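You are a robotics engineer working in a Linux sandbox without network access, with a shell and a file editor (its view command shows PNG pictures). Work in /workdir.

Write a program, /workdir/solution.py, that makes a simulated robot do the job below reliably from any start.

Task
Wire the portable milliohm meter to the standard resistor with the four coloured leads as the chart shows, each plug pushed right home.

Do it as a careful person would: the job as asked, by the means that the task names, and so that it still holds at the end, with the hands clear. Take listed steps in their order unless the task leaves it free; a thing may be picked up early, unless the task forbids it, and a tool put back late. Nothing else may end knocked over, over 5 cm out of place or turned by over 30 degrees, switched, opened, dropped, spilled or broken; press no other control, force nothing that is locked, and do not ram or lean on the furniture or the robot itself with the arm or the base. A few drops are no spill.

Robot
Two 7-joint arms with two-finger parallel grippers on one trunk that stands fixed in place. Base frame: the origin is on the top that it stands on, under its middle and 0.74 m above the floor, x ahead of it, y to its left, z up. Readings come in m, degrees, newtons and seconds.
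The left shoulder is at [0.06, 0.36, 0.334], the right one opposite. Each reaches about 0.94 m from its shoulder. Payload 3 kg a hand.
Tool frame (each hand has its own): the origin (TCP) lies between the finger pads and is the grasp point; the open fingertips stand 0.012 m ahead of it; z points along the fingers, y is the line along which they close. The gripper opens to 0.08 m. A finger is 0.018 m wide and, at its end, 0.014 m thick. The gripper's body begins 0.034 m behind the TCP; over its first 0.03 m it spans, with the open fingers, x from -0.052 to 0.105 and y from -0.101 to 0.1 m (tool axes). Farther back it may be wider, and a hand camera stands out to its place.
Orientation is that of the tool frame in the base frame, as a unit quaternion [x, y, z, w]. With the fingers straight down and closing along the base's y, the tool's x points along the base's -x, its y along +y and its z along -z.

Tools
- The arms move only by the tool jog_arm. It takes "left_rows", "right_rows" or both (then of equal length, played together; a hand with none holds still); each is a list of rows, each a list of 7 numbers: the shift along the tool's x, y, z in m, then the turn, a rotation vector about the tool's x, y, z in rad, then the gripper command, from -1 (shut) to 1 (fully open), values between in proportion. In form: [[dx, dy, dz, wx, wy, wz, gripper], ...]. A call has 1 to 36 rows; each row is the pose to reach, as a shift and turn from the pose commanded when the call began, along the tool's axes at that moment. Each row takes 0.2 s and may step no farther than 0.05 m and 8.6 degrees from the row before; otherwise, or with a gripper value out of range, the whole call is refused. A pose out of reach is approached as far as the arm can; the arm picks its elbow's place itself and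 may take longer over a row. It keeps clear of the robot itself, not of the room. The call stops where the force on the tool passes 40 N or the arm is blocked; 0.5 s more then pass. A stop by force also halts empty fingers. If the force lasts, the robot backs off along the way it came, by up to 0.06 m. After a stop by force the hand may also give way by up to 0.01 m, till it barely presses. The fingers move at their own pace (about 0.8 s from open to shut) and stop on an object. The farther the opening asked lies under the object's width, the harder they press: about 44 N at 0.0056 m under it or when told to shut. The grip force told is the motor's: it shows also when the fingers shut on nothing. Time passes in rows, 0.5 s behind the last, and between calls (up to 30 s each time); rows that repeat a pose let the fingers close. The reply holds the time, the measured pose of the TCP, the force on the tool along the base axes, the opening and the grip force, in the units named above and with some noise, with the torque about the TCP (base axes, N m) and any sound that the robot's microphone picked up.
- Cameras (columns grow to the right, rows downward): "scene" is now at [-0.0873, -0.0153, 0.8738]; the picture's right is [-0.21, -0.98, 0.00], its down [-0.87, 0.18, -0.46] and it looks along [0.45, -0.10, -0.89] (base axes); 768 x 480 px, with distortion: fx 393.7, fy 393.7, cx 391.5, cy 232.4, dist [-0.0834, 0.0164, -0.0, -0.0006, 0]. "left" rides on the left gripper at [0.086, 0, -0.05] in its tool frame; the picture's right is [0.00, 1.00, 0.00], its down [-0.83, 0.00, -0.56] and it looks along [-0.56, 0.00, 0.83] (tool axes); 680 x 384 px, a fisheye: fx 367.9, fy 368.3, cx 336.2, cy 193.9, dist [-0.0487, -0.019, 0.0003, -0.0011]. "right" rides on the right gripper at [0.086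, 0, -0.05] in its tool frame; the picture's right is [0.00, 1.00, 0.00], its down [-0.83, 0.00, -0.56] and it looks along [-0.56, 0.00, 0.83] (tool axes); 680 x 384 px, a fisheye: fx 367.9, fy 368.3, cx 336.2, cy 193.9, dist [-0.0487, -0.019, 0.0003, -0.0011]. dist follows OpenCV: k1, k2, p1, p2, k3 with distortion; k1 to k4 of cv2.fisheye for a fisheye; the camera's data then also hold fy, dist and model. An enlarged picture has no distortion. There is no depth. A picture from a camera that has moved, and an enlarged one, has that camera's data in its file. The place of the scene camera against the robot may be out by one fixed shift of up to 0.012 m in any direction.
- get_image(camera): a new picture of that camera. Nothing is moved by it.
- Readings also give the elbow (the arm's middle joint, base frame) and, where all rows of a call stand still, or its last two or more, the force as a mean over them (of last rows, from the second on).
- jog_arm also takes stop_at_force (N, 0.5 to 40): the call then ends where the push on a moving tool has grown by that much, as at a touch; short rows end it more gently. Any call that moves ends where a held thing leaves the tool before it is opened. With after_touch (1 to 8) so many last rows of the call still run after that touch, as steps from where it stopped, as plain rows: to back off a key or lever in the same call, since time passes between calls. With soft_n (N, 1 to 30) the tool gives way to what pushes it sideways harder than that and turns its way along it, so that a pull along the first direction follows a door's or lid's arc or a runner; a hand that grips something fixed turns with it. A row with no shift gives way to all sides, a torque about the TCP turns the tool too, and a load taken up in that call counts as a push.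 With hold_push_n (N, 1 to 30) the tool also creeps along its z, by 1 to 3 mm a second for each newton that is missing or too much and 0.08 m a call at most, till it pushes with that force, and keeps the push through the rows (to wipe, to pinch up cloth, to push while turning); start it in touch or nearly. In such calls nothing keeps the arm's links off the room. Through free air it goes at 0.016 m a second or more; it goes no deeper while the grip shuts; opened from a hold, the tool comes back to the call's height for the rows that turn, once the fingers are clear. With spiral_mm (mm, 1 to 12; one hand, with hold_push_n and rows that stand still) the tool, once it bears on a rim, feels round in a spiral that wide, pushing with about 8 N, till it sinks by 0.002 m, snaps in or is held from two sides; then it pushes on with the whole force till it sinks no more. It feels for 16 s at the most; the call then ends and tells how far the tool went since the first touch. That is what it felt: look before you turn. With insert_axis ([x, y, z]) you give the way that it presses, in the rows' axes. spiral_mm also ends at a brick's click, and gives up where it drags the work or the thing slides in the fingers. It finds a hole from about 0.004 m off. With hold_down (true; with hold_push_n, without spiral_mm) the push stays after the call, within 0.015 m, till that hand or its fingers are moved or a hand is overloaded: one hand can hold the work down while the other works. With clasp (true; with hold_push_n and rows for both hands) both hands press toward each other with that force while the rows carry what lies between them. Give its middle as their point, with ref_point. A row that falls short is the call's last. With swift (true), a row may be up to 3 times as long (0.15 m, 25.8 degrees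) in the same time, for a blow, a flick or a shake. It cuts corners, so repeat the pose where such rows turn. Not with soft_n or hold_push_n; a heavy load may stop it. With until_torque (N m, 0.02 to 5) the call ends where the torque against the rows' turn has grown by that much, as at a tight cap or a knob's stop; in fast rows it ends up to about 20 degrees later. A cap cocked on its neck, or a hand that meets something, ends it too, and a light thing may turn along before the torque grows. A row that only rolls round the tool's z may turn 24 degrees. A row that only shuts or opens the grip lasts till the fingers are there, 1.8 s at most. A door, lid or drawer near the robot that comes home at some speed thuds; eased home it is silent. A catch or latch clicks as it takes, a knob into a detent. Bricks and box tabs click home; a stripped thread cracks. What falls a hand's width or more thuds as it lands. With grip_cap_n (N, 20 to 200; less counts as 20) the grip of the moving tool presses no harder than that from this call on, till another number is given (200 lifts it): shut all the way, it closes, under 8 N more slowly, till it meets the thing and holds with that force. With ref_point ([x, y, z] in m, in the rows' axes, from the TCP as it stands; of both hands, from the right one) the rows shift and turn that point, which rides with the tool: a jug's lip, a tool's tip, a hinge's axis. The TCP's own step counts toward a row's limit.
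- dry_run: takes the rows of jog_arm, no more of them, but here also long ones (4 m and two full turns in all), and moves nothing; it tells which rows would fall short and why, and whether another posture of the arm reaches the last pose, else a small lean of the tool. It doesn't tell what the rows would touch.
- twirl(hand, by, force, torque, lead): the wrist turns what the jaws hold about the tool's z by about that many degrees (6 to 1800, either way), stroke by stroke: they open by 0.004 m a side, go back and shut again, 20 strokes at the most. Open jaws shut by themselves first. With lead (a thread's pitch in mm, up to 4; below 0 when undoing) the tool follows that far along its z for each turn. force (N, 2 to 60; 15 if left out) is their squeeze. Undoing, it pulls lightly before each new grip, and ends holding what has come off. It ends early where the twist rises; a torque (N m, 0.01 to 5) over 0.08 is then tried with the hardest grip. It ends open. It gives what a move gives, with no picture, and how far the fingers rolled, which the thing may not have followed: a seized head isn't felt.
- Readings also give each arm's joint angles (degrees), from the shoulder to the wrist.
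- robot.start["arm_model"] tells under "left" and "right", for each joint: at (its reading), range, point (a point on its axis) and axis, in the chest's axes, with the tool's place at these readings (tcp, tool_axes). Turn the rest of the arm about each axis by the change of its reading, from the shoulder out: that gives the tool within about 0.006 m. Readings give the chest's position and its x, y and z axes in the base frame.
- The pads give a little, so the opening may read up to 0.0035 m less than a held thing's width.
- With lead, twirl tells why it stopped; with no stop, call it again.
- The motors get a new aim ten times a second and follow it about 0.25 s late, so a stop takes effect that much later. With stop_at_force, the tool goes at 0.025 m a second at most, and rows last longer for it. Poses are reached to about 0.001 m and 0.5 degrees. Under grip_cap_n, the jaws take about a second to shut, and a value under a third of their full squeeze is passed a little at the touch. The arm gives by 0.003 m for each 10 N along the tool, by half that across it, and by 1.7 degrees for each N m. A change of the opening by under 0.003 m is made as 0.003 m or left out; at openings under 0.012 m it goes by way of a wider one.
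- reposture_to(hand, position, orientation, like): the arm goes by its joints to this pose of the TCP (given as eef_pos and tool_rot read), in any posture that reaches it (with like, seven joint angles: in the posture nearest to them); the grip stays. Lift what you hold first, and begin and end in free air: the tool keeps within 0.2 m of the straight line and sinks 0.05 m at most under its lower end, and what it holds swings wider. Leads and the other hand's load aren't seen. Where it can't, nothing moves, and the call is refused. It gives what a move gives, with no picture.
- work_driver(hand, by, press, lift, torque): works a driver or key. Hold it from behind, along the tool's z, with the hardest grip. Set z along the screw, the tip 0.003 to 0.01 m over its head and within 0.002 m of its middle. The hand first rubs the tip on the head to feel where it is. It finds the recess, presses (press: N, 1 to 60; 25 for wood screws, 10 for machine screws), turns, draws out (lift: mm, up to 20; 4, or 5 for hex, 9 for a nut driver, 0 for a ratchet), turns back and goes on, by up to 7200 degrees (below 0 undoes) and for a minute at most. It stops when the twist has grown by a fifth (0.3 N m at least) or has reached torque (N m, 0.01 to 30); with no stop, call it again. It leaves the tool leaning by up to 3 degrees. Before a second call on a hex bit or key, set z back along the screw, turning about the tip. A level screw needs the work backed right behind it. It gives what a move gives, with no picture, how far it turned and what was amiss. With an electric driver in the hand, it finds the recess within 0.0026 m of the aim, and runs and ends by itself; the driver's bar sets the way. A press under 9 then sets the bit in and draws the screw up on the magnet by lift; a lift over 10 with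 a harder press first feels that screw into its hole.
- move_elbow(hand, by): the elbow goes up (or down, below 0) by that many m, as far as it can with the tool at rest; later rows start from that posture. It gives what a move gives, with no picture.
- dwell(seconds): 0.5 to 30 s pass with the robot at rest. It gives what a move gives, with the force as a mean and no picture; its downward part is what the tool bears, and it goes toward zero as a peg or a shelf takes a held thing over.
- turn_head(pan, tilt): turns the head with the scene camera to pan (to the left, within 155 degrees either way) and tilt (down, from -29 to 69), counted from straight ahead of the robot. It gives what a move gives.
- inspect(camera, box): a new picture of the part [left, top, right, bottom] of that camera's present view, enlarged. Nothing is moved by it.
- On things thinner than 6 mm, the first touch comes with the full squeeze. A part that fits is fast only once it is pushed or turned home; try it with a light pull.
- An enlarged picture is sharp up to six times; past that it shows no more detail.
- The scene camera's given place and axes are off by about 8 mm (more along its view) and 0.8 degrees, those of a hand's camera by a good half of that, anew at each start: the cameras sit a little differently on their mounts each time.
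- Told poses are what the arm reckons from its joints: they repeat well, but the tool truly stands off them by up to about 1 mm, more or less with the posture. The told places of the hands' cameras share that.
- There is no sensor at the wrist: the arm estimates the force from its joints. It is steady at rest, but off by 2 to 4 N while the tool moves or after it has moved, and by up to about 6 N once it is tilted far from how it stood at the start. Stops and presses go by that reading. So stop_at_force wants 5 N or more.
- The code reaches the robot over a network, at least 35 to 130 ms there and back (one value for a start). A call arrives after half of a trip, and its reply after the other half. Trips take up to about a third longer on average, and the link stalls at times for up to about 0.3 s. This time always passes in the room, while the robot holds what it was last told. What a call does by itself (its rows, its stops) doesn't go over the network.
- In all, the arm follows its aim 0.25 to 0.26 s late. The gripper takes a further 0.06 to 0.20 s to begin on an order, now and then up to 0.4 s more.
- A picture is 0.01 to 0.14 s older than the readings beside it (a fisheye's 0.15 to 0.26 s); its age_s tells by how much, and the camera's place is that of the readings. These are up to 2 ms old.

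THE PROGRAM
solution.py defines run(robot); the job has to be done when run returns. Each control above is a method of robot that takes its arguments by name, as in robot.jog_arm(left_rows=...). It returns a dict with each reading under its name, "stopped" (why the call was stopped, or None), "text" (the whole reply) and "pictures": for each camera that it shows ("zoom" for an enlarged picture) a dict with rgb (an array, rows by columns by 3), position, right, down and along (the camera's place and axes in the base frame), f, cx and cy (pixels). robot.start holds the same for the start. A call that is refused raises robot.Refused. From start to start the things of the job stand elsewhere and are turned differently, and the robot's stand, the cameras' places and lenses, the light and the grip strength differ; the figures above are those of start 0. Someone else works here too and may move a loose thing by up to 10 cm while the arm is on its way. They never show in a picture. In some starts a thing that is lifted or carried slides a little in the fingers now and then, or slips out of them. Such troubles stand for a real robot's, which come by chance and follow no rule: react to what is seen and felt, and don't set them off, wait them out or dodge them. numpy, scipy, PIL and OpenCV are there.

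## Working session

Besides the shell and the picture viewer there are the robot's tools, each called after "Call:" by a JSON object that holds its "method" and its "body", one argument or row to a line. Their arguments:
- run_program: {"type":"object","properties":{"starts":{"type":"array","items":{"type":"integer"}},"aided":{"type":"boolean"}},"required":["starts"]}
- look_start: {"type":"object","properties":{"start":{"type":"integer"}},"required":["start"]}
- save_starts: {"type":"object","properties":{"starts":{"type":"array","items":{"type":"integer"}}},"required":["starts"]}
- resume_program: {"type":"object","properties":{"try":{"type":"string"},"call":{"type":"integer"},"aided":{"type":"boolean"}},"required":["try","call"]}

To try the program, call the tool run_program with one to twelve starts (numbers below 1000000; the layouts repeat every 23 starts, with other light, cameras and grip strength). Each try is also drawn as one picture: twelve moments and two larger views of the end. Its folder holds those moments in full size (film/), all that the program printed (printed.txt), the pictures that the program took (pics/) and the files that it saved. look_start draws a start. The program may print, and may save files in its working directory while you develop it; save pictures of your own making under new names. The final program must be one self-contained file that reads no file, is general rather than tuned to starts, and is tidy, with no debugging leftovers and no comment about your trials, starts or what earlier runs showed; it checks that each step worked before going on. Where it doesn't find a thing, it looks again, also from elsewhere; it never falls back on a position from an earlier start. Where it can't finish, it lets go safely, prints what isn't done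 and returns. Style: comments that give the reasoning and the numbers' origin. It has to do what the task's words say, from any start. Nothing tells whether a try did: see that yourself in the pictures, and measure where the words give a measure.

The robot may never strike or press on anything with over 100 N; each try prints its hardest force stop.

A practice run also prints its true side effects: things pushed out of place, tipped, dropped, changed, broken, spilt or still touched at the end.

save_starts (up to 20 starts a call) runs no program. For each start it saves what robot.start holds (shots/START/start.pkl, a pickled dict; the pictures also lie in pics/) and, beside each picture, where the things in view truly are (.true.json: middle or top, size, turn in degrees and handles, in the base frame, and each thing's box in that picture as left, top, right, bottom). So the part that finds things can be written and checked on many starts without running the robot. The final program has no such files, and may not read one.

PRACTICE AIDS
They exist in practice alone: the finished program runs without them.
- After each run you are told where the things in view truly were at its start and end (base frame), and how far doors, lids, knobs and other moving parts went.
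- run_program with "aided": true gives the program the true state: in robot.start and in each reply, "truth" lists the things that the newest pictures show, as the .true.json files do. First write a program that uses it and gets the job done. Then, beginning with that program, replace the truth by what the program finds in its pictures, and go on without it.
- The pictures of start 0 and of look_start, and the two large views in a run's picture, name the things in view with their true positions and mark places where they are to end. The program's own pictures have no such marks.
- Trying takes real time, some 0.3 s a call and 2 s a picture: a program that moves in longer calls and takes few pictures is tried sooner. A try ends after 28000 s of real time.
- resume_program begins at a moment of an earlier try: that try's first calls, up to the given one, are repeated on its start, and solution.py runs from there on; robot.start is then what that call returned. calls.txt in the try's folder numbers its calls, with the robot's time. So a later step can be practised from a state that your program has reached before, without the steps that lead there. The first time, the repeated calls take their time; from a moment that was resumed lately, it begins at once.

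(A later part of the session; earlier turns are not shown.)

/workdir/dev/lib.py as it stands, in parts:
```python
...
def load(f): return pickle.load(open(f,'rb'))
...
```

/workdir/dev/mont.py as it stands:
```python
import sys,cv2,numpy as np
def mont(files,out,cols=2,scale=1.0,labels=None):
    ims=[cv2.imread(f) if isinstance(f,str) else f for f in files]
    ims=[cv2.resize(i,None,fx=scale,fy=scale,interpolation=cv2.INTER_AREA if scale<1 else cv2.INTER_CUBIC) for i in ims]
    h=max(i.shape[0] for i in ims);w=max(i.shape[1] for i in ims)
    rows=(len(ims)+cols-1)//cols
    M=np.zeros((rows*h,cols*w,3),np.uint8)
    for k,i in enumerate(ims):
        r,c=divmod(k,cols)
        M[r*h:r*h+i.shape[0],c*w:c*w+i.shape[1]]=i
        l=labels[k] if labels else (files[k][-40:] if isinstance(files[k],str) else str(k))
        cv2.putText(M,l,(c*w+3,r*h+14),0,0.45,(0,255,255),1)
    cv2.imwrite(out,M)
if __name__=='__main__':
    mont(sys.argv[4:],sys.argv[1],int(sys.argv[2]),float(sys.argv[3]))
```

```bash
cd /workdir && cat src/30_plugs.py && cat dev/base0.py && cat dev/lib.py && cat dev/kin0.py
```

```text
# ---------------------------------------------------------------------------- plugs

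# A plug (m): a square body with rounded edges, the pin ahead of it, a boot and the cord behind.
BODY_HALF_LENGTH = 0.015
BODY_HALF_WIDTH = 0.006
BODY_ROUNDING = 0.002
PIN_LENGTH = 0.016
PIN_REACH = BODY_HALF_LENGTH + PIN_LENGTH
CORD_THICKNESS = 0.004


def likeness(rgb, colour):
    """From 0 to 1, how much pixels look like a lead of that colour.

    Each ramp lies between the lead's own values and those of its nearest look-alike: yellow for
    red, the wooden board for yellow, the shaded blue bench for green and black.
    """
    red, green, blue = np.moveaxis(rgb, -1, 0)
    top = np.maximum(np.maximum(red, green), blue) + 3.0
    if colour == "red":
        return ramp((red - np.maximum(green, blue)) / top, 0.25, 0.45)
    if colour == "yellow":
        return ramp((np.minimum(red, green) - blue) / top, 0.30, 0.43)
    if colour == "green":
        return ramp((green - np.maximum(red, blue)) / top, 0.10, 0.26)
    tint = (top - 3.0 - np.minimum(np.minimum(red, green), blue)) / top
    return ramp(tint, 0.42, 0.26) * ramp(top, 140.0, 105.0) * (top > 3.0)


def colour_map(view, colour):
    if colour not in view.colours:
        view.colours[colour] = likeness(cv2.GaussianBlur(view.rgb, (0, 0), 0.6), colour).astype(np.float32)
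    return view.colours[colour]


class Plug:
    """A plug's pose: the middle of its body, and axes (toward the pin, sideways, upward)."""

    def __init__(self, colour, middle, axes, score=0.0):
        self.colour, self.middle, self.axes, self.score = colour, np.asarray(middle, float), axes, score
        self.axis = axes[:, 0]
        self.tip = self.middle + PIN_REACH * self.axis

    def moved(self, change):
        """Shifted along and turned about its own axes."""
        return Plug(self.colour, self.middle + self.axes @ change[:3],
                    self.axes @ Rotation.from_rotvec(change[3:]).as_matrix(), self.score)


def level_axes(axis):
    """Axes with the first along axis and the second level."""
    side = unit(np.cross(UP, axis) + [0.0, 1e-9, 0.0])
    return np.column_stack([axis, side, np.cross(axis, side)])


def stencil(along, across):
    return np.array(list(itertools.product(along, across))) / 1000.0


# Where a plug's colour has to be, and where not, in mm along and across it from the body's middle.
BODY_MARKS = stencil((-13, -9, -4, 0, 4, 9, 13), (-4, 0, 4))
BOOT_MARKS = stencil((-18, -20, -22, -25, -28), (0,))
FLANK_MARKS = stencil((-12, -6, 0, 6, 12), (-11, -8.5, 8.5, 11))
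NECK_MARKS = stencil((-20, -24), (-9, -6, 6, 9))
FRONT_MARKS = stencil((19, 22, 26), (-4, 0, 4))


def plug_score(view, colour, middles, axes):
    """From 0 to 1, how well plugs with these middles and directions match the picture."""
    across = unit(np.cross(axes, middles - view.origin))

    def share(marks):
        points = (middles[:, None] + marks[:, :1] * axes[:, None] + marks[:, 1:] * across[:, None])
        return view.sample(points, colour_map(view, colour)).mean(1)

    clear = (1.0 - share(FLANK_MARKS)) * (1.0 - 0.6 * share(NECK_MARKS)) * (1.0 - 0.7 * share(FRONT_MARKS))
    return share(BODY_MARKS) ** 2 * (0.3 + 0.7 * share(BOOT_MARKS)) * clear


def spot_plugs(view, colour, middle, half, height=BODY_HALF_WIDTH):
    """Plug-shaped blobs within a level window, best first, placed as if they lay at that height."""
    step = 0.0015
    grid = level_grid(middle, half, step, height)
    mask = (view.sample(grid, colour_map(view, colour)) > 0.5).astype(np.uint8)
    depth = cv2.GaussianBlur(cv2.distanceTransform(mask, cv2.DIST_L2, 5), (0, 0), 1.0) * step
    # A cord is 2 mm deep, a plug's body 6 mm, and more where it lies nearer to the camera.
    cores = (depth > 0.0037) & (depth < 0.014) & (depth == cv2.dilate(depth, np.ones((11, 11))))
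    seeds = []
    for seed in grid[cores].astype(float):
        if all(np.linalg.norm(seed - other) > 0.007 for other in seeds):
            seeds.append(seed)
    tries = np.array(list(itertools.product(np.arange(0, 360, 10), np.arange(-12, 13, 3) / 1000.0)))
    axes = heading(tries[:, 0])
    found = []
    for seed in seeds:
        middles = seed + axes * tries[:, 1:]
        scores = plug_score(view, colour, middles, axes)
        best = scores.argmax()
        found.append(Plug(colour, middles[best], level_axes(axes[best]), float(scores[best])))
    plugs = []
    for plug in sorted(found, key=lambda plug: -plug.score):
        if plug.score > 0.3 and all(np.linalg.norm(plug.middle - other.middle) > 0.011 for other in plugs):
            plugs.append(plug)
    return plugs


def outline(plug, view, stations):
    """Points of the body's outline as that view shows it, with their outward directions."""
    sight = unit(plug.middle - view.origin)
    across = unit(np.cross(plug.axis, sight))
    ahead = np.cross(sight, across)
    inner = BODY_HALF_WIDTH - BODY_ROUNDING
    points, normals = [], []
    for normal in (across, -across):
        corner = plug.axes[:, 1:] @ (inner * np.sign(normal @ plug.axes[:, 1:])) + BODY_ROUNDING * normal
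        points += [plug.middle + station * plug.axis + corner for station in stations]
        normals += [normal] * len(stations)
    toward = np.cross(plug.axis, across)
    front = ((BODY_HALF_LENGTH - BODY_ROUNDING) * plug.axis + inner * np.sign(ahead @ toward) * toward
             + BODY_ROUNDING * ahead)
    for offset in (-0.0036, -0.0028, 0.0028, 0.0036):
        points.append(plug.middle + front + offset * across)
        normals.append(ahead)
    return np.array(points), np.array(normals)


def find_edges(view, colour, points, normals, reach):
    """Where the plug's colour ends along each normal, within reach, and how clearly (0 to 1)."""
    step, margin = 0.0002, 6
    offsets = np.arange(-round(reach / step) - margin, round(reach / step) + margin + 1) * step
    colours = view.sample(points[:, None] + normals[:, None] * offsets[:, None])
    alike = cv2.blur(likeness(colours, colour).astype(np.float32), (5, 1))
    ending = alike[:, :-2 * margin] * (1.0 - 0.9 * alike[:, 2 * margin:])
    slope = np.linalg.norm(np.gradient(colours, axis=1), axis=2)[:, margin:-margin]
    top = peak_offset(slope * ending)
    clear = ending[np.arange(len(points)), np.round(top).astype(int)]
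    return points + normals * (offsets[margin] + top * step)[:, None], clear


def edge_misses(view, points, normals, edges):
    """How far (m) outline points lie from the lines of sight to their edges, along the normals."""
    sight = unit(edges - view.origin)
    square = unit(normals - sight * (normals * sight).sum(1, keepdims=True))
    return ((points - edges) * square).sum(1)


def fit_plug(views, plug):
    """Refines a plug's whole pose to its outline in two or more views."""
    stations = np.linspace(-0.012, 0.012, 9)
    # The last value is a swelling of the outline, which blur gives it on all sides alike.
    spread = np.array([0.01, 0.01, 0.01, 0.1, 0.3, 0.3, 0.0005])
    change = np.zeros(7)
    for reach in (0.004, 0.002, 0.0012):
        seen = [find_edges(view, plug.colour, *outline(plug.moved(change[:6]), view, stations), reach)
                for view in views]

        def misses(values):
            trial = plug.moved(values[:6])
            return np.concatenate([
                (edge_misses(view, *outline(trial, view, stations), edges) + values[6]) * clear / 0.0003
                for view, (edges, clear) in zip(views, seen)] + [values / spread])

        change = least_squares(misses, change, loss="soft_l1", x_scale=spread, max_nfev=12).x
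    plug = plug.moved(change[:6])
    plug.score = min(float(plug_score(view, plug.colour, plug.middle[None], plug.axis[None])[0])
                     for view in views)
    return plug


def locate_plug(views, blob):
    """The plug's pose in space from a blob in the first view: the others tell its height and pitch."""
    first = views[0]
    sight = blob.middle - first.origin
    tries = np.array(list(itertools.product(np.arange(0.004, 0.092, 0.002), np.arange(-60, 61, 12))))
    middles = first.origin + sight * ((tries[:, :1] - first.origin[2]) / sight[2])
    # Pitching the plug within its plane of sight leaves its direction in the first picture as it is.
    inward = unit(sight - blob.axis * (sight @ blob.axis))
    pitch = np.radians(tries[:, 1:])
    axes = blob.axis * np.cos(pitch) + inward * np.sin(pitch)
    scores = np.prod([plug_score(view, blob.colour, middles, axes) for view in views], 0)
    best = np.argmax(scores * (1.0 - 0.15 * np.abs(pitch[:, 0])))
    return fit_plug(views, Plug(blob.colour, middles[best], level_axes(axes[best])))
import time, pickle
import numpy as np, cv2
from scipy.spatial.transform import Rotation as Rot
np.set_printoptions(precision=4,suppress=True,linewidth=200)
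def unit(v):
    v=np.asarray(v,float); return v/np.linalg.norm(v)
def frame(z,x):
    z=unit(z); x=np.asarray(x,float); x=unit(x-z*(x@z)); return np.c_[x,np.cross(z,x),z]
DOWN=frame([0,0,-1],[-1,0,0])
def rot(axis,deg): return Rot.from_rotvec(unit(axis)*np.radians(deg)).as_matrix()
class Bot:
    def __init__(s,robot):
        s.r=robot; s.last=robot.start; s.grip={'left':1,'right':1}; s.n=0; s.log=[]
    def call(s,name,**k):
        t=time.time(); r=getattr(s.r,name)(**k)
        if 'left_eef_pos' in r: s.last=r
        s.n+=1
        print('#',s.n,name,'%.1fs'%(time.time()-t),'t',r.get('t'),r.get('stopped'),list(r.get('pictures',{})))
        return r
    def pose(s,h): return np.array(s.last[h+'_eef_pos']),Rot.from_quat(s.last[h+'_tool_rot']).as_matrix()
    def move(s,h,p=None,R=None,g=None,step=0.045,turn=8,hold=0,**k):
        p0,R0=s.pose(h)
        p=p0 if p is None else np.asarray(p,float); R=R0 if R is None else R
        if g is not None: s.grip[h]=g
        d=R0.T@(p-p0); w=Rot.from_matrix(R0.T@R).as_rotvec()
        n=int(max(1,np.ceil(np.linalg.norm(d)/step),np.ceil(np.degrees(np.linalg.norm(w))/turn)))
        n=min(n,36-hold)
        rows=[[*map(float,d*i/n),*map(float,w*i/n),s.grip[h]] for i in range(1,n+1)]
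        rows+=[rows[-1]]*hold
        r=s.call('jog_arm',**{h+'_rows':rows},**k)
        p1,R1=s.pose(h)
        print('   ',h,'at',p1,'err mm',(p1-p)*1000,'deg %.2f'%np.degrees(Rot.from_matrix(R1.T@R).magnitude()),'F',r[h+'_contact_force'],'w',r[h+'_width'],r[h+'_grip_force'],'q',r[h+'_joint angles'])
        return r
    def pic(s,cam,tag,box=None):
        r=s.call('get_image',camera=cam) if box is None else s.call('inspect',camera=cam,box=[int(b) for b in box])
        p=list(r['pictures'].values())[0] if box is None else r['pictures']['zoom']
        if box is None: p=r['pictures'][cam]
        cv2.imwrite(f'x_{tag}.png',p['rgb'][:,:,::-1])
        pickle.dump(dict(pic=dict(p),truth=r.get('truth'),state={k:v for k,v in s.last.items() if k not in('pictures',)}),open(f'x_{tag}.pkl','wb'))
        return r
def lookat(cam,target,up=(0,0,1)):
    # tool pose whose camera at cam looks at target, tool x side toward 'up'
    a=unit(np.array(target)-cam); u=np.array(up,float); d=-unit(u-a*(u@a)); r=np.cross(d,a)
    C=np.c_[r,d,a]; Ct=np.c_[[0,1,0],[-0.827,0,-0.5622],[-0.5622,0,0.827]]
    R=Rot.from_matrix(C@Ct.T).as_matrix()
    return np.array(cam)-R@[0.086,0,-0.05],R
def show(r,key='red'):
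    for t in r['truth']:
        if key in t['name']: print('    T',{k:v for k,v in t.items() if k not in('size','box')})
import glob,pickle,time,sys,os
for f in sorted(glob.glob('/workdir/src/[0-9]*.py')): exec(compile(open(f).read(),f,'exec'))
np.set_printoptions(precision=4,suppress=True,linewidth=200)
def load(f): return pickle.load(open(f,'rb'))
from mont import mont
def true_plugs(truth):
    out=[]
    for t in truth:
        if 'banana' in t['name']:
            a=heading(t['yaw']-90.0); out.append((t['name'].split()[0],np.array(t['centre'])-0.008*a,a,t))
    return out
import numpy as np
from scipy.spatial.transform import Rotation as Rot
class Kin:
    def __init__(s,start,h):
        m=start['arm_model'][h]; c=np.array(start['chest position'])
        s.q0=np.radians(m['at']); s.lim=np.radians(m['range']); s.P=np.array(m['point'])+c; s.A=np.array(m['axis']); s.A/=np.linalg.norm(s.A,axis=1)[:,None]
        s.tcp=np.array(m['tcp'])+c; s.R=Rot.from_matrix(np.array(m['tool_axes']).T).as_matrix()
        s.K=np.array([np.cross(np.eye(3),a) for a in s.A]); s.K2=s.K@s.K
    def fk(s,q):
        d=q-s.q0
        E=np.eye(3)+np.sin(d)[:,None,None]*s.K+(1-np.cos(d))[:,None,None]*s.K2
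        R=np.eye(3);t=np.zeros(3);P=np.zeros((7,3));A=np.zeros((7,3))
        for i in range(7):
            P[i]=R@s.P[i]+t;A[i]=R@s.A[i]
            R=R@E[i]; t=P[i]-R@s.P[i]
        return R@s.tcp+t,R@s.R,P,A
    def ik(s,p,R,q,it=60):
        q=q.copy()
        for _ in range(it):
            p1,R1,P,A=s.fk(q)
            e=np.r_[p-p1,0.3*Rot.from_matrix(R@R1.T).as_rotvec()]
            if np.linalg.norm(e)<3e-4: return q
            J=np.r_[np.cross(A,p1-P).T,0.3*A.T]
            dq=J.T@np.linalg.solve(J@J.T+1e-4*np.eye(6),e)
            dq*=min(1,0.4/np.abs(dq).max())
            q=np.clip(q+dq,s.lim[:,0],s.lim[:,1])
        return None
```

View /workdir/start0/pics/000_scene.png

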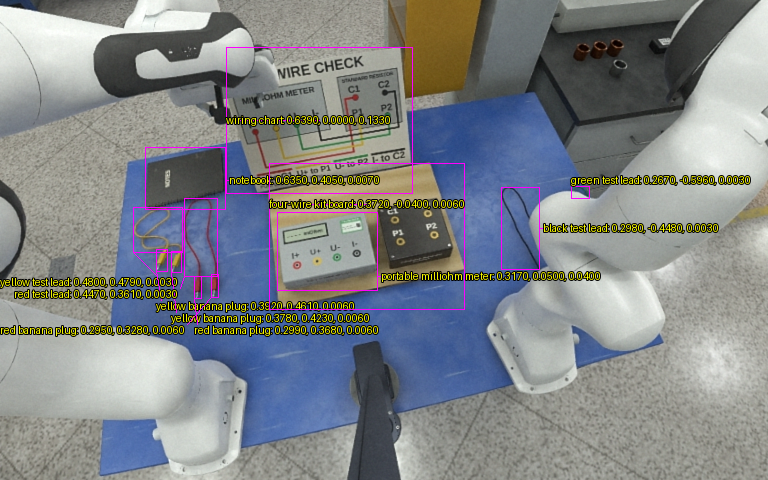

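```bash
cd /workdir && cat dev/e2.py dev/e3.py dev/e4.py dev/e6.py dev/t4.py dev/t2.py; ls runs runs/008_start1 runs/006_start0; ls shots/1 shots/1/pics
```

```text
def lookat(cam,target,up=(0,0,1)):
    # tool pose whose camera at cam looks at target, tool x side toward 'up'
    a=unit(np.array(target)-cam); u=np.array(up,float); d=-unit(u-a*(u@a)); r=np.cross(d,a)
    C=np.c_[r,d,a]; Ct=np.c_[[0,1,0],[-0.827,0,-0.5622],[-0.5622,0,0.827]]
    R=Rot.from_matrix(C@Ct.T).as_matrix()
    return np.array(cam)-R@[0.086,0,-0.05],R
def show(r,key='red'):
    for t in r['truth']:
        if key in t['name']: print('    T',{k:v for k,v in t.items() if k not in('size','box')})
def run(robot):
    b=Bot(robot)
    pl=[t for t in robot.start['truth'] if t['name']=='red banana plug']
    pl=min(pl,key=lambda t:t['centre'][1])
    yaw=np.radians(pl['yaw']-90); d=np.array([np.cos(yaw),np.sin(yaw),0]); c=np.array(pl['centre'])
    print(d)
    Z=np.array([0,0,1.])
    R=frame(d-Z,d)
    g=c-d*0.016
    b.move('left',g+[0,0,0.2],R,g=-0.3)
    b.move('right',[0.36,-0.45,0.3],DOWN)
    b.move('right',*lookat([0.2,0.05,0.2],g,(0,0,1)))
    b.move('left',g+[0,0,0.03],R)
    b.move('left',g+[0,0,0.0],R,step=0.002,stop_at_force=6)
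    b.pic('right','touch',[280,140,400,250])
    b.pic('left','touch_l')
    p,_=b.pose('left')
    b.move('left',p+[0,0,0.0015],R)
    r=b.move('left',None,None,g=-1,hold=4); print(r['text'])
    r=b.pic('left','shut',[240,200,440,384]); show(r)
    b.move('left',p+[0,0,0.1],R,step=0.02)
    r=b.pic('left','lift',[240,200,440,384]); show(r)
    b.pic('right','lift_r',[200,0,480,250])
    b.move('right',*lookat([0.2,-0.15,0.2],[0.282,0.1175,0.08],(0,0,1)))
    psi=np.radians(330);u=np.array([np.cos(psi),np.sin(psi),0])
    R2=frame(-u-Z,-Z)
    b.move('left',[0.3,0.25,0.16],R@rot([0,0,1],100),step=0.02)
    b.move('left',[0.282,0.1175,0.14],R2,step=0.02)
    r=b.pic('left','over',[240,200,440,384]); show(r)
    b.pic('left','over_l')
    b.pic('right','over_r')
    b.pic('right','over_rz',[260,100,420,260])
    r=b.pic('scene','over_s',[130,100,500,330]); show(r)
def run(robot):
    b=Bot(robot); b.grip['left']=-1
    b.call('dwell',seconds=0.5)
    p,R=b.pose('left')
    b.move('right',[0.36,-0.4,0.3],DOWN)
    b.move('right',*lookat([0.38,-0.28,0.22],[0.282,0.1175,0.0],(0,0,1)))
    p=p+[0.009,-0.0045,0]
    r=b.move('left',p-[0,0,0.030],R,step=0.01,hold=2); 
    r=b.pic('right','a',[250,40,430,220]);show(r)
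    for i in range(11):
        r=b.move('left',p-[0,0,0.032+0.0025*i],R,step=0.002,hold=3); show(r,'red b'); print(r['left_mean force'],[k for k in r if 'sound' in k or 'hear' in k])
        if r['left_mean force'][2]>25: break
    print(r['text'])
    r=b.pic('right','b',[250,40,430,220]);show(r)
    r=b.pic('left','in',[240,200,440,384])
    p,_=b.pose('left')
    r=b.move('left',p,R,g=-0.4,hold=3)
    r=b.pic('left','open',[240,200,440,384]);show(r)
    b.move('left',p-R[:,2]*0.04,R,step=0.01)
    r=b.pic('left','back');show(r)
    b.move('left',p-R[:,2]*0.1+[0,0,0.05],R,step=0.01)
    r=b.pic('left','back2');show(r)
    r=b.pic('right','c',[200,40,480,260]);show(r)
    r=b.pic('scene','over_s',[130,100,500,330]); show(r)
def extra(r): print('    >>',[l for l in r['text'].split('\n') if not l.startswith(('left_e','left_t','left_w','left_g','left_j','right_','chest','head','t:','left joints'))])
def run(robot):
    b=Bot(robot); b.grip['left']=-1
    b.call('dwell',seconds=0.5)
    Z=np.array([0,0,1.])
    R=frame([-1,0,-1],-Z)
    p=np.array([0.282+0.0105,0.1175,0.068+0.039])
    r=b.move('left',p+[0,0,0.03],R,step=0.01)
    r=b.move('left',p+[0.002,0.002,0.003],R,step=0.01); show(r,'red b')
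    b.pic('left','a',[240,170,440,384])
    ax=[float(v) for v in R.T@-Z]
    r=b.move('left',None,None,hold=1,hold_push_n=12,spiral_mm=5,insert_axis=ax); show(r,'red b');extra(r)
    b.pic('left','b',[240,170,440,384])
    r=b.move('left',None,None,hold=5,hold_push_n=20,insert_axis=ax); show(r,'red b');extra(r)
    b.pic('left','c',[240,170,440,384])
    r=b.move('left',None,None,hold=5,hold_push_n=28,insert_axis=ax); show(r,'red b');extra(r)
    b.pic('left','d',[240,170,440,384])
    p,_=b.pose('left')
    for i in range(5):
        r=b.move('left',p+[0,0,0.0015*i],R,hold=1); show(r,'red b');extra(r)
    b.pic('left','e',[240,170,440,384])
    r=b.pic('scene','over_s',[240,200,368,300]); show(r)
def view(target,dist,yaw,tilt):
    R=rot([0,0,1],yaw)@rot([0,1,0],tilt)@DOWN
    return np.array(target)-R@(np.array([-0.5622,0,0.827])*dist+[0.086,0,-0.05]),R
def run(robot):
    t0=time.time()
    b=Bot(robot); Z=np.array([0,0,1.])
    for h in('left','right'):
        p,R=b.pose(h); b.move(h,[min(p[0],0.5),p[1],max(p[2],0.33)])
    b.move('left',*view([0.3,0.36,0],0.37,0,34)); r=b.pic('left','sl')
    b.move('right',*view([0.28,-0.55,0],0.37,0,34)); r=b.pic('right','sr')
    b.pic('scene','scene')
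    for h,s in(('left',1),('right',-1)):
        b.move(h,*view([0.32,-0.1,0.068],0.3,0,34)); r=b.pic(h,h+'0')
        m=np.mean([t['centre'] for t in r['truth'] if t['name'] in('standard resistor','portable milliohm meter')],0)+[-0.02,0.01,0.028]
        b.move(h,*view(m,0.24,-90*s,20)); r=b.pic(h,h+'1')
        b.move(h,*view(m,0.2,-180*s,0)); r=b.pic(h,h+'2')
        R=rot([0,0,1],180)@rot([0,1,0],-39)@DOWN
        b.move(h,m+[0.06,0,0.13],R); r=b.pic(h,h+'3')
        b.move(h,*view(m+[0.1,0.2*s,0],0.3,-90*s,20))
        b.move(h,*view([0.3,0.36,0] if s>0 else [0.28,-0.55,0],0.37,0,34)); r=b.pic(h,h+'_s')
        for col in (('red','yellow') if s>0 else ('black','green')):
            c=[t['centre'] for t in r['truth'] if t['name']==col+' banana plug']
            if c:
                b.move(h,*view(np.mean(c,0)+[0.015,0,0],0.19,0,55)); b.pic(h,col)
        b.move(h,*view([0.3,0.36,0] if s>0 else [0.28,-0.55,0],0.37,0,34))
    print('WALL',t0,time.time()); print(' '*3000)
from lib import *
MO=load('mounts8.pkl')
for s in (1,4,7,9,13,21):
  for h in ('left','right'):
    cols=['red','yellow'] if h=='left' else ['black','green']
    d=load(f'../runs/008_start{s}/x_{h}_s.pkl'); v=View(d['pic'],MO[s,h]); T=true_plugs(d['truth'])
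    t=time.time()
    print(s,h,{c:[round(p.score,2) for p in spot_plugs(v,c,v.origin,(0.25,0.4))] for c in CHART},'%.2f'%(time.time()-t))
    for c in cols:
        v2=View(load(f'../runs/008_start{s}/x_{c}.pkl')['pic'],MO[s,h])
        for b in spot_plugs(v2,c,np.mean([t[1] for t in T if t[0]==c],0),(0.08,0.08)):
            t=time.time();p=locate_plug([v2,v],b)
            tr=min(T,key=lambda t:np.linalg.norm(t[1]-p.middle))
            print('     ',c,'%.2f %.2f'%(b.score,p.score),((p.middle-tr[1])*1000).round(1),'yaw %.1f pitch %.1f roll %.1f'%(wrap(yaw_of(p.axis)-yaw_of(tr[2])),np.degrees(p.axis[2]),np.degrees(p.axes[2,1])),tr[3]['tilt'],'%.2f'%(time.time()-t))
from lib import *
for s in (1,4,7,9,13,21):
  for h in ('left','right'):
    t=time.time()
    ds=[load(f'../runs/008_start{s}/x_{h}{i}.pkl') for i in range(4)]
    v=View(ds[0]['pic'])
    col=find_collars(v,(0.32,-0.1),(0.18,0.36))
    panels={p:match_panel(v,col,p) for p in PANEL_HALF}
    print(s,h,[k for _,k in col],panels,time.time()-t)
    if any(p is None for p in panels.values()): continue
    S=[]
    for d in ds:
        v=View(d['pic']); col=find_collars(v,(panels['meter']+panels['resistor'])/2,(0.08,0.22)); N=[];P=[]
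        for n,(pn,k,l) in SOCKETS.items():
            e=on_panel(panels[pn],l)
            for c,kk in col:
                if np.linalg.norm(c-e)<0.021: N.append(n);P.append(v.project(c))
        S.append((d['pic'],N,np.array(P)))
    m,P,rms=calibrate(S,panels)
    T={t['name']:t['centre'] for t in ds[0]['truth']}
    print('    ',[len(s[1]) for s in S],m[:3]*1000,np.degrees(m[3:]),'rms %.2f'%(rms*1000),(P['meter'][:2]-T['portable milliohm meter'][:2])*1000,(P['resistor'][:2]-T['standard resistor'][:2])*1000,P['meter'][2].round(2),P['resistor'][2].round(2),'%.2f'%(time.time()-t))
    v=View(ds[2]['pic'],m)
    print('    ',np.array([(fit_collar(v,on_panel(P[pn],l))[0]-on_panel(P[pn],l))[:2]*1000 for n,(pn,k,l) in SOCKETS.items()]).round(1).ravel())
runs:
003_start0
004_start0
005_start0
006_start0
007_start0
008_start1
008_start13
008_start21
008_start4
008_start7
008_start9

runs/006_start0:
calls.txt
film
film.png
pics
printed.txt
solution.py
x_a.pkl
x_a.png
x_b.pkl
x_b.png
x_c.pkl
x_c.png
x_d.pkl
x_d.png
x_e.pkl
x_e.png
x_over_s.pkl
x_over_s.png

runs/008_start1:
calls.txt
film
film.png
pics
printed.txt
solution.py
x_black.pkl
x_black.png
x_green.pkl
x_green.png
x_left0.pkl
x_left0.png
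x_left1.pkl
x_left1.png
x_left2.pkl
x_left2.png
x_left3.pkl
x_left3.png
x_left_s.pkl
x_left_s.png
x_red.pkl
x_red.png
x_right0.pkl
x_right0.png
x_right1.pkl
x_right1.png
x_right2.pkl
x_right2.png
x_right3.pkl
x_right3.png
x_right_s.pkl
x_right_s.png
x_scene.pkl
x_scene.png
x_sl.pkl
x_sl.png
x_sr.pkl
x_sr.png
x_yellow.pkl
x_yellow.png
shots/1:
pics
start.pkl

shots/1/pics:
000_left.json
000_left.png
000_left.true.json
000_right.json
000_right.png
000_right.true.json
000_scene.json
000_scene.png
000_scene.true.json
```

```bash
cd /workdir && python3 - <<'E'
import json,glob,pickle
import numpy as np
for s in range(23):
    things={}
    for f in glob.glob(f'shots/{s}/pics/*.true.json'):
        d=json.load(open(f))
        L=d if isinstance(d,list) else d.get('things',d)
        for t in L:
            things[(t['name'],tuple(t.get('centre',t.get('top',[]))))]=t
    st=pickle.load(open(f'shots/{s}/start.pkl','rb'))
    out=[]
    for (n,c),t in sorted(things.items()):
        if 'banana' in n: out.append(f"{n[0]}({c[0]:.3f},{c[1]:.3f},{c[2]*1000:.0f},{t['yaw']-90+180:.0f})")
        if 'meter' in n: m=c
    print(s,m[:2],st['left_eef_pos'],st['right_eef_pos'],' '.join(out))
print(st.keys()); print(st['arm_model']['left'])
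E
```

```text
0 (0.317, 0.05) [0.5423, 0.1658, 0.308] [0.3023, -0.8439, 0.348] b(0.143,-0.440,6,4) b(0.146,-0.480,6,4) g(0.116,-0.560,6,-21) g(0.131,-0.523,6,-21) r(0.295,0.328,6,-6) r(0.299,0.368,6,-6) y(0.378,0.423,6,-21) y(0.392,0.461,6,-21)
1 (0.317, 0.05) [0.6048, 0.2176, 0.2957] [0.536, -0.2757, 0.3464] g(0.239,-0.577,6,-19) g(0.252,-0.539,6,-19) r(0.262,0.364,6,35) r(0.285,0.332,6,35) y(0.286,0.465,6,7) y(0.291,0.426,6,7)
2 (0.317, 0.05) [0.5581, 0.1679, 0.2953] [0.5705, -0.2466, 0.3613] g(0.314,-0.562,6,-4) g(0.317,-0.522,6,-4) r(0.248,0.429,6,10) r(0.255,0.389,6,10) y(0.185,0.383,6,29)
3 (0.317, 0.05) [0.5408, 0.2143, 0.3045] [0.4633, -0.2793, 0.3705] b(0.178,-0.469,6,-10) b(0.185,-0.430,6,-10) g(0.303,-0.544,6,4) g(0.306,-0.584,6,4) r(0.276,0.349,6,0) r(0.276,0.389,6,0) y(0.312,0.514,6,32) y(0.334,0.480,6,32)
4 (0.317, -0.05) [0.6138, 0.0136, 0.3271] [0.4461, -0.4242, 0.3074] b(0.211,-0.555,6,-26) b(0.228,-0.520,6,-24) g(0.283,-0.621,6,19) g(0.303,-0.657,6,10) r(0.240,0.303,6,11) r(0.247,0.264,6,11) y(0.139,0.234,6,-3) y(0.141,0.274,6,-3)
5 (0.267, -0.1) [0.5374, -0.016, 0.3566] [0.3126, -0.4485, 0.3279] b(0.176,-0.601,6,-3) b(0.178,-0.561,6,-3) g(0.255,-0.673,6,-9) g(0.262,-0.634,6,-9) r(0.280,0.254,6,6) r(0.284,0.214,6,6) y(0.093,0.215,6,31) y(0.114,0.180,6,31)
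6 (0.267, -0.1) [0.6433, 0.0889, 0.2819] [0.5071, -0.3113, 0.3001] b(0.223,-0.500,6,-14) b(0.233,-0.461,6,-14) g(0.382,-0.570,6,1) g(0.384,-0.610,6,3) r(0.193,0.334,6,23) r(0.209,0.297,6,23) y(0.335,0.405,6,-26) y(0.353,0.441,6,-26)
7 (0.267, -0.1) [0.5741, -0.0059, 0.311] [0.0816, -0.7791, 0.3075] b(0.107,-0.590,6,-27) b(0.140,-0.554,6,-34) g(0.139,-0.681,6,3) g(0.143,-0.636,6,12) r(0.081,0.229,6,6) r(0.085,0.189,6,6) y(0.260,0.300,6,27) y(0.278,0.264,6,27)
8 (0.317, 0.05) [0.6238, 0.2197, 0.3176] [0.5836, -0.3269, 0.303] b(0.274,-0.416,6,17) b(0.285,-0.454,6,17) r(0.303,0.376,6,-6) r(0.307,0.416,6,-6) y(0.187,0.397,6,-37) y(0.211,0.430,6,-37)
9 (0.317, 0.0) [0.5366, 0.1561, 0.313] [0.4638, -0.3774, 0.2807] b(0.315,-0.522,6,-19) b(0.328,-0.484,6,-19) g(0.216,-0.494,6,28) g(0.235,-0.529,6,28) r(0.216,0.341,6,3) r(0.221,0.299,6,5) y(0.180,0.393,6,-23) y(0.200,0.428,6,-20)
10 (0.267, 0.05) [0.5323, 0.2086, 0.3383] [0.2983, -0.8459, 0.2771] b(0.202,-0.427,6,36) b(0.226,-0.460,6,36) g(0.108,-0.485,6,28) g(0.127,-0.520,6,28) r(0.280,0.358,6,30) r(0.300,0.323,6,30) y(0.249,0.510,6,8) y(0.254,0.470,6,8)
11 (0.317, 0.05) [0.5157, 0.2259, 0.2752] [0.3023, -0.8438, 0.374] b(0.131,-0.461,6,-30) b(0.151,-0.426,6,-27) g(0.242,-0.551,6,5) g(0.251,-0.595,6,3) r(0.334,0.362,6,5) r(0.338,0.323,6,5) y(0.203,0.472,6,24) y(0.220,0.435,6,24)
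12 (0.317, 0.05) [0.6157, 0.2835, 0.3013] [0.3019, -0.844, 0.3545] b(0.174,-0.456,6,1) b(0.175,-0.496,6,1) g(0.161,-0.571,6,-14) g(0.171,-0.532,6,-14) r(0.188,0.335,6,-25) r(0.205,0.371,6,-25) y(0.370,0.488,6,25) y(0.387,0.452,6,25)
13 (0.317, 0.05) [0.5861, 0.2153, 0.2882] [0.4579, -0.2736, 0.3575] b(0.357,-0.474,6,-30) b(0.372,-0.436,6,-35) g(0.309,-0.555,6,-12) g(0.315,-0.516,6,-12) r(0.300,0.326,6,-22) r(0.315,0.364,6,-22) y(0.168,0.401,6,-27) y(0.186,0.436,6,-27)
14 (0.317, 0.05) [0.6459, 0.2298, 0.3204] [0.5321, -0.3202, 0.3637] b(0.339,-0.425,6,14) b(0.348,-0.464,6,14) g(0.231,-0.431,6,38) g(0.256,-0.462,6,38) r(0.172,0.368,6,2) r(0.173,0.328,6,2) y(0.372,0.468,6,15) y(0.382,0.430,6,15)
15 (0.317, 0.0) [0.6531, 0.0998, 0.294] [0.1993, -0.756, 0.3344] b(0.229,-0.520,6,-32) b(0.256,-0.488,6,-38) g(0.194,-0.630,6,-16) g(0.205,-0.592,6,-22) r(0.175,0.321,6,15) r(0.185,0.283,6,15) y(0.278,0.468,6,4) y(0.281,0.428,6,4)
16 (0.317, -0.05) [0.5455, 0.0707, 0.2861] [0.45, -0.4061, 0.3422] b(0.120,-0.565,6,-28) b(0.139,-0.530,6,-28) g(0.218,-0.668,6,-12) g(0.226,-0.629,6,-12) r(0.370,0.235,6,-8) r(0.376,0.275,6,-8) y(0.154,0.257,6,27) y(0.173,0.221,6,27)
17 (0.317, -0.05) [0.6266, 0.2713, 0.3212] [0.5602, -0.2858, 0.3578] b(0.203,-0.414,6,10) b(0.210,-0.453,6,10) g(0.365,-0.564,6,34) g(0.387,-0.597,6,34) r(0.214,0.380,6,-19) r(0.227,0.418,6,-19) y(0.305,0.466,6,-32) y(0.326,0.500,6,-32)
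18 (0.317, -0.05) [0.618, 0.2048, 0.3317] [0.6246, -0.2419, 0.3046] b(0.319,-0.447,6,14) b(0.329,-0.486,6,14) g(0.349,-0.530,6,11) g(0.357,-0.569,6,11) r(0.347,0.341,6,-20) r(0.361,0.378,6,-20) y(0.227,0.475,6,-35) y(0.249,0.508,6,-35)
19 (0.267, -0.1) [0.4833, -0.0424, 0.3783] [0.3565, -0.3805, 0.3297] b(0.085,-0.626,6,-33) b(0.107,-0.592,6,-33) g(0.207,-0.704,6,-30) g(0.227,-0.669,6,-30) r(0.287,0.221,6,-38) r(0.312,0.252,6,-39) y(0.091,0.192,6,-29) y(0.111,0.227,6,-29)
20 (0.317, 0.05) [0.5232, 0.1989, 0.2855] [0.5887, -0.3167, 0.2943] b(0.304,-0.448,6,-6) b(0.308,-0.408,6,-6) r(0.237,0.361,6,-24) r(0.254,0.398,6,-24) y(0.304,0.514,6,30) y(0.324,0.480,6,30)
21 (0.267, -0.1) [0.5575, -0.0483, 0.3005] [0.0815, -0.7793, 0.3043] b(0.195,-0.588,6,-16) b(0.204,-0.547,6,-14) g(0.068,-0.629,6,22) g(0.084,-0.666,6,22) r(0.184,0.234,7,29) r(0.202,0.199,6,29) y(0.097,0.202,6,-13) y(0.106,0.241,6,-13)
22 (0.267, -0.1) [0.5887, 0.2735, 0.3375] [0.4561, -0.2805, 0.3342] b(0.338,-0.417,6,-1) b(0.343,-0.457,6,-1) g(0.383,-0.513,6,13) g(0.390,-0.552,6,13) r(0.246,0.379,6,18) r(0.258,0.341,6,18) y(0.314,0.495,6,4) y(0.317,0.455,6,4)
dict_keys(['stopped', 'text', 't', 'left_eef_pos', 'left_tool_rot', 'left_contact_force', 'left_wrist_torque', 'left_width', 'left_grip_force', 'left_joint angles', 'left_elbow', 'right_eef_pos', 'right_tool_rot', 'right_contact_force', 'right_wrist_torque', 'right_width', 'right_grip_force', 'right_joint angles', 'right_elbow', 'chest position', 'chest axes', 'head pan, tilt', 'pictures', 'arm_model'])
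{'at': [6.14, -2.25, 3.13, 120.42, 0.14, 61.76, 9.13], 'range': [[-164.0, 164.0], [-99.0, 99.0], [-164.0, 164.0], [6.0, 174.0], [-164.0, 164.0], [-33.0, 179.0], [-209.0, 119.0]], 'point': [[0.06, 0.36, 0.0], [0.06, 0.36, 0.0], [0.0477, 0.3613, 0.3158], [0.129, 0.348, 0.319], [0.5016, 0.2875, 0.2104], [0.5016, 0.2875, 0.2104], [0.5886, 0.2734, 0.1035]], 'axis': [[0.0, 0.0, -1.0], [0.107, 0.9943, 0.0], [0.0391, -0.0042, -0.9992], [0.1611, 0.9869, 0.0021], [-0.8702, 0.141, 0.4721], [0.1599, 0.9871, 0.0], [-0.0011, 0.0001, 1.0]], 'slides': [False, False, False, False, False, False, False], 'tcp': [0.5887, 0.2734, 0.0035], 'tool_axes': [[-1.0, 0.0013, -0.0011], [0.0013, 1.0, -0.0001], [0.0011, -0.0001, -1.0]]}
```

```bash
cd /workdir && python3 dev/mont.py /tmp/m.png 3 0.9 runs/008_start{1,7,21}/x_left_s.png runs/008_start{4,7,9}/x_right_s.png runs/008_start{1,7,21}/x_left3.png; python3 dev/mont.py /tmp/m2.png 3 0.6 runs/004_start0/x_{touch,lift,over,over_l,over_r,over_rz}.png runs/006_start0/x_{a,b,d}.png
```

```text
(no output)
```

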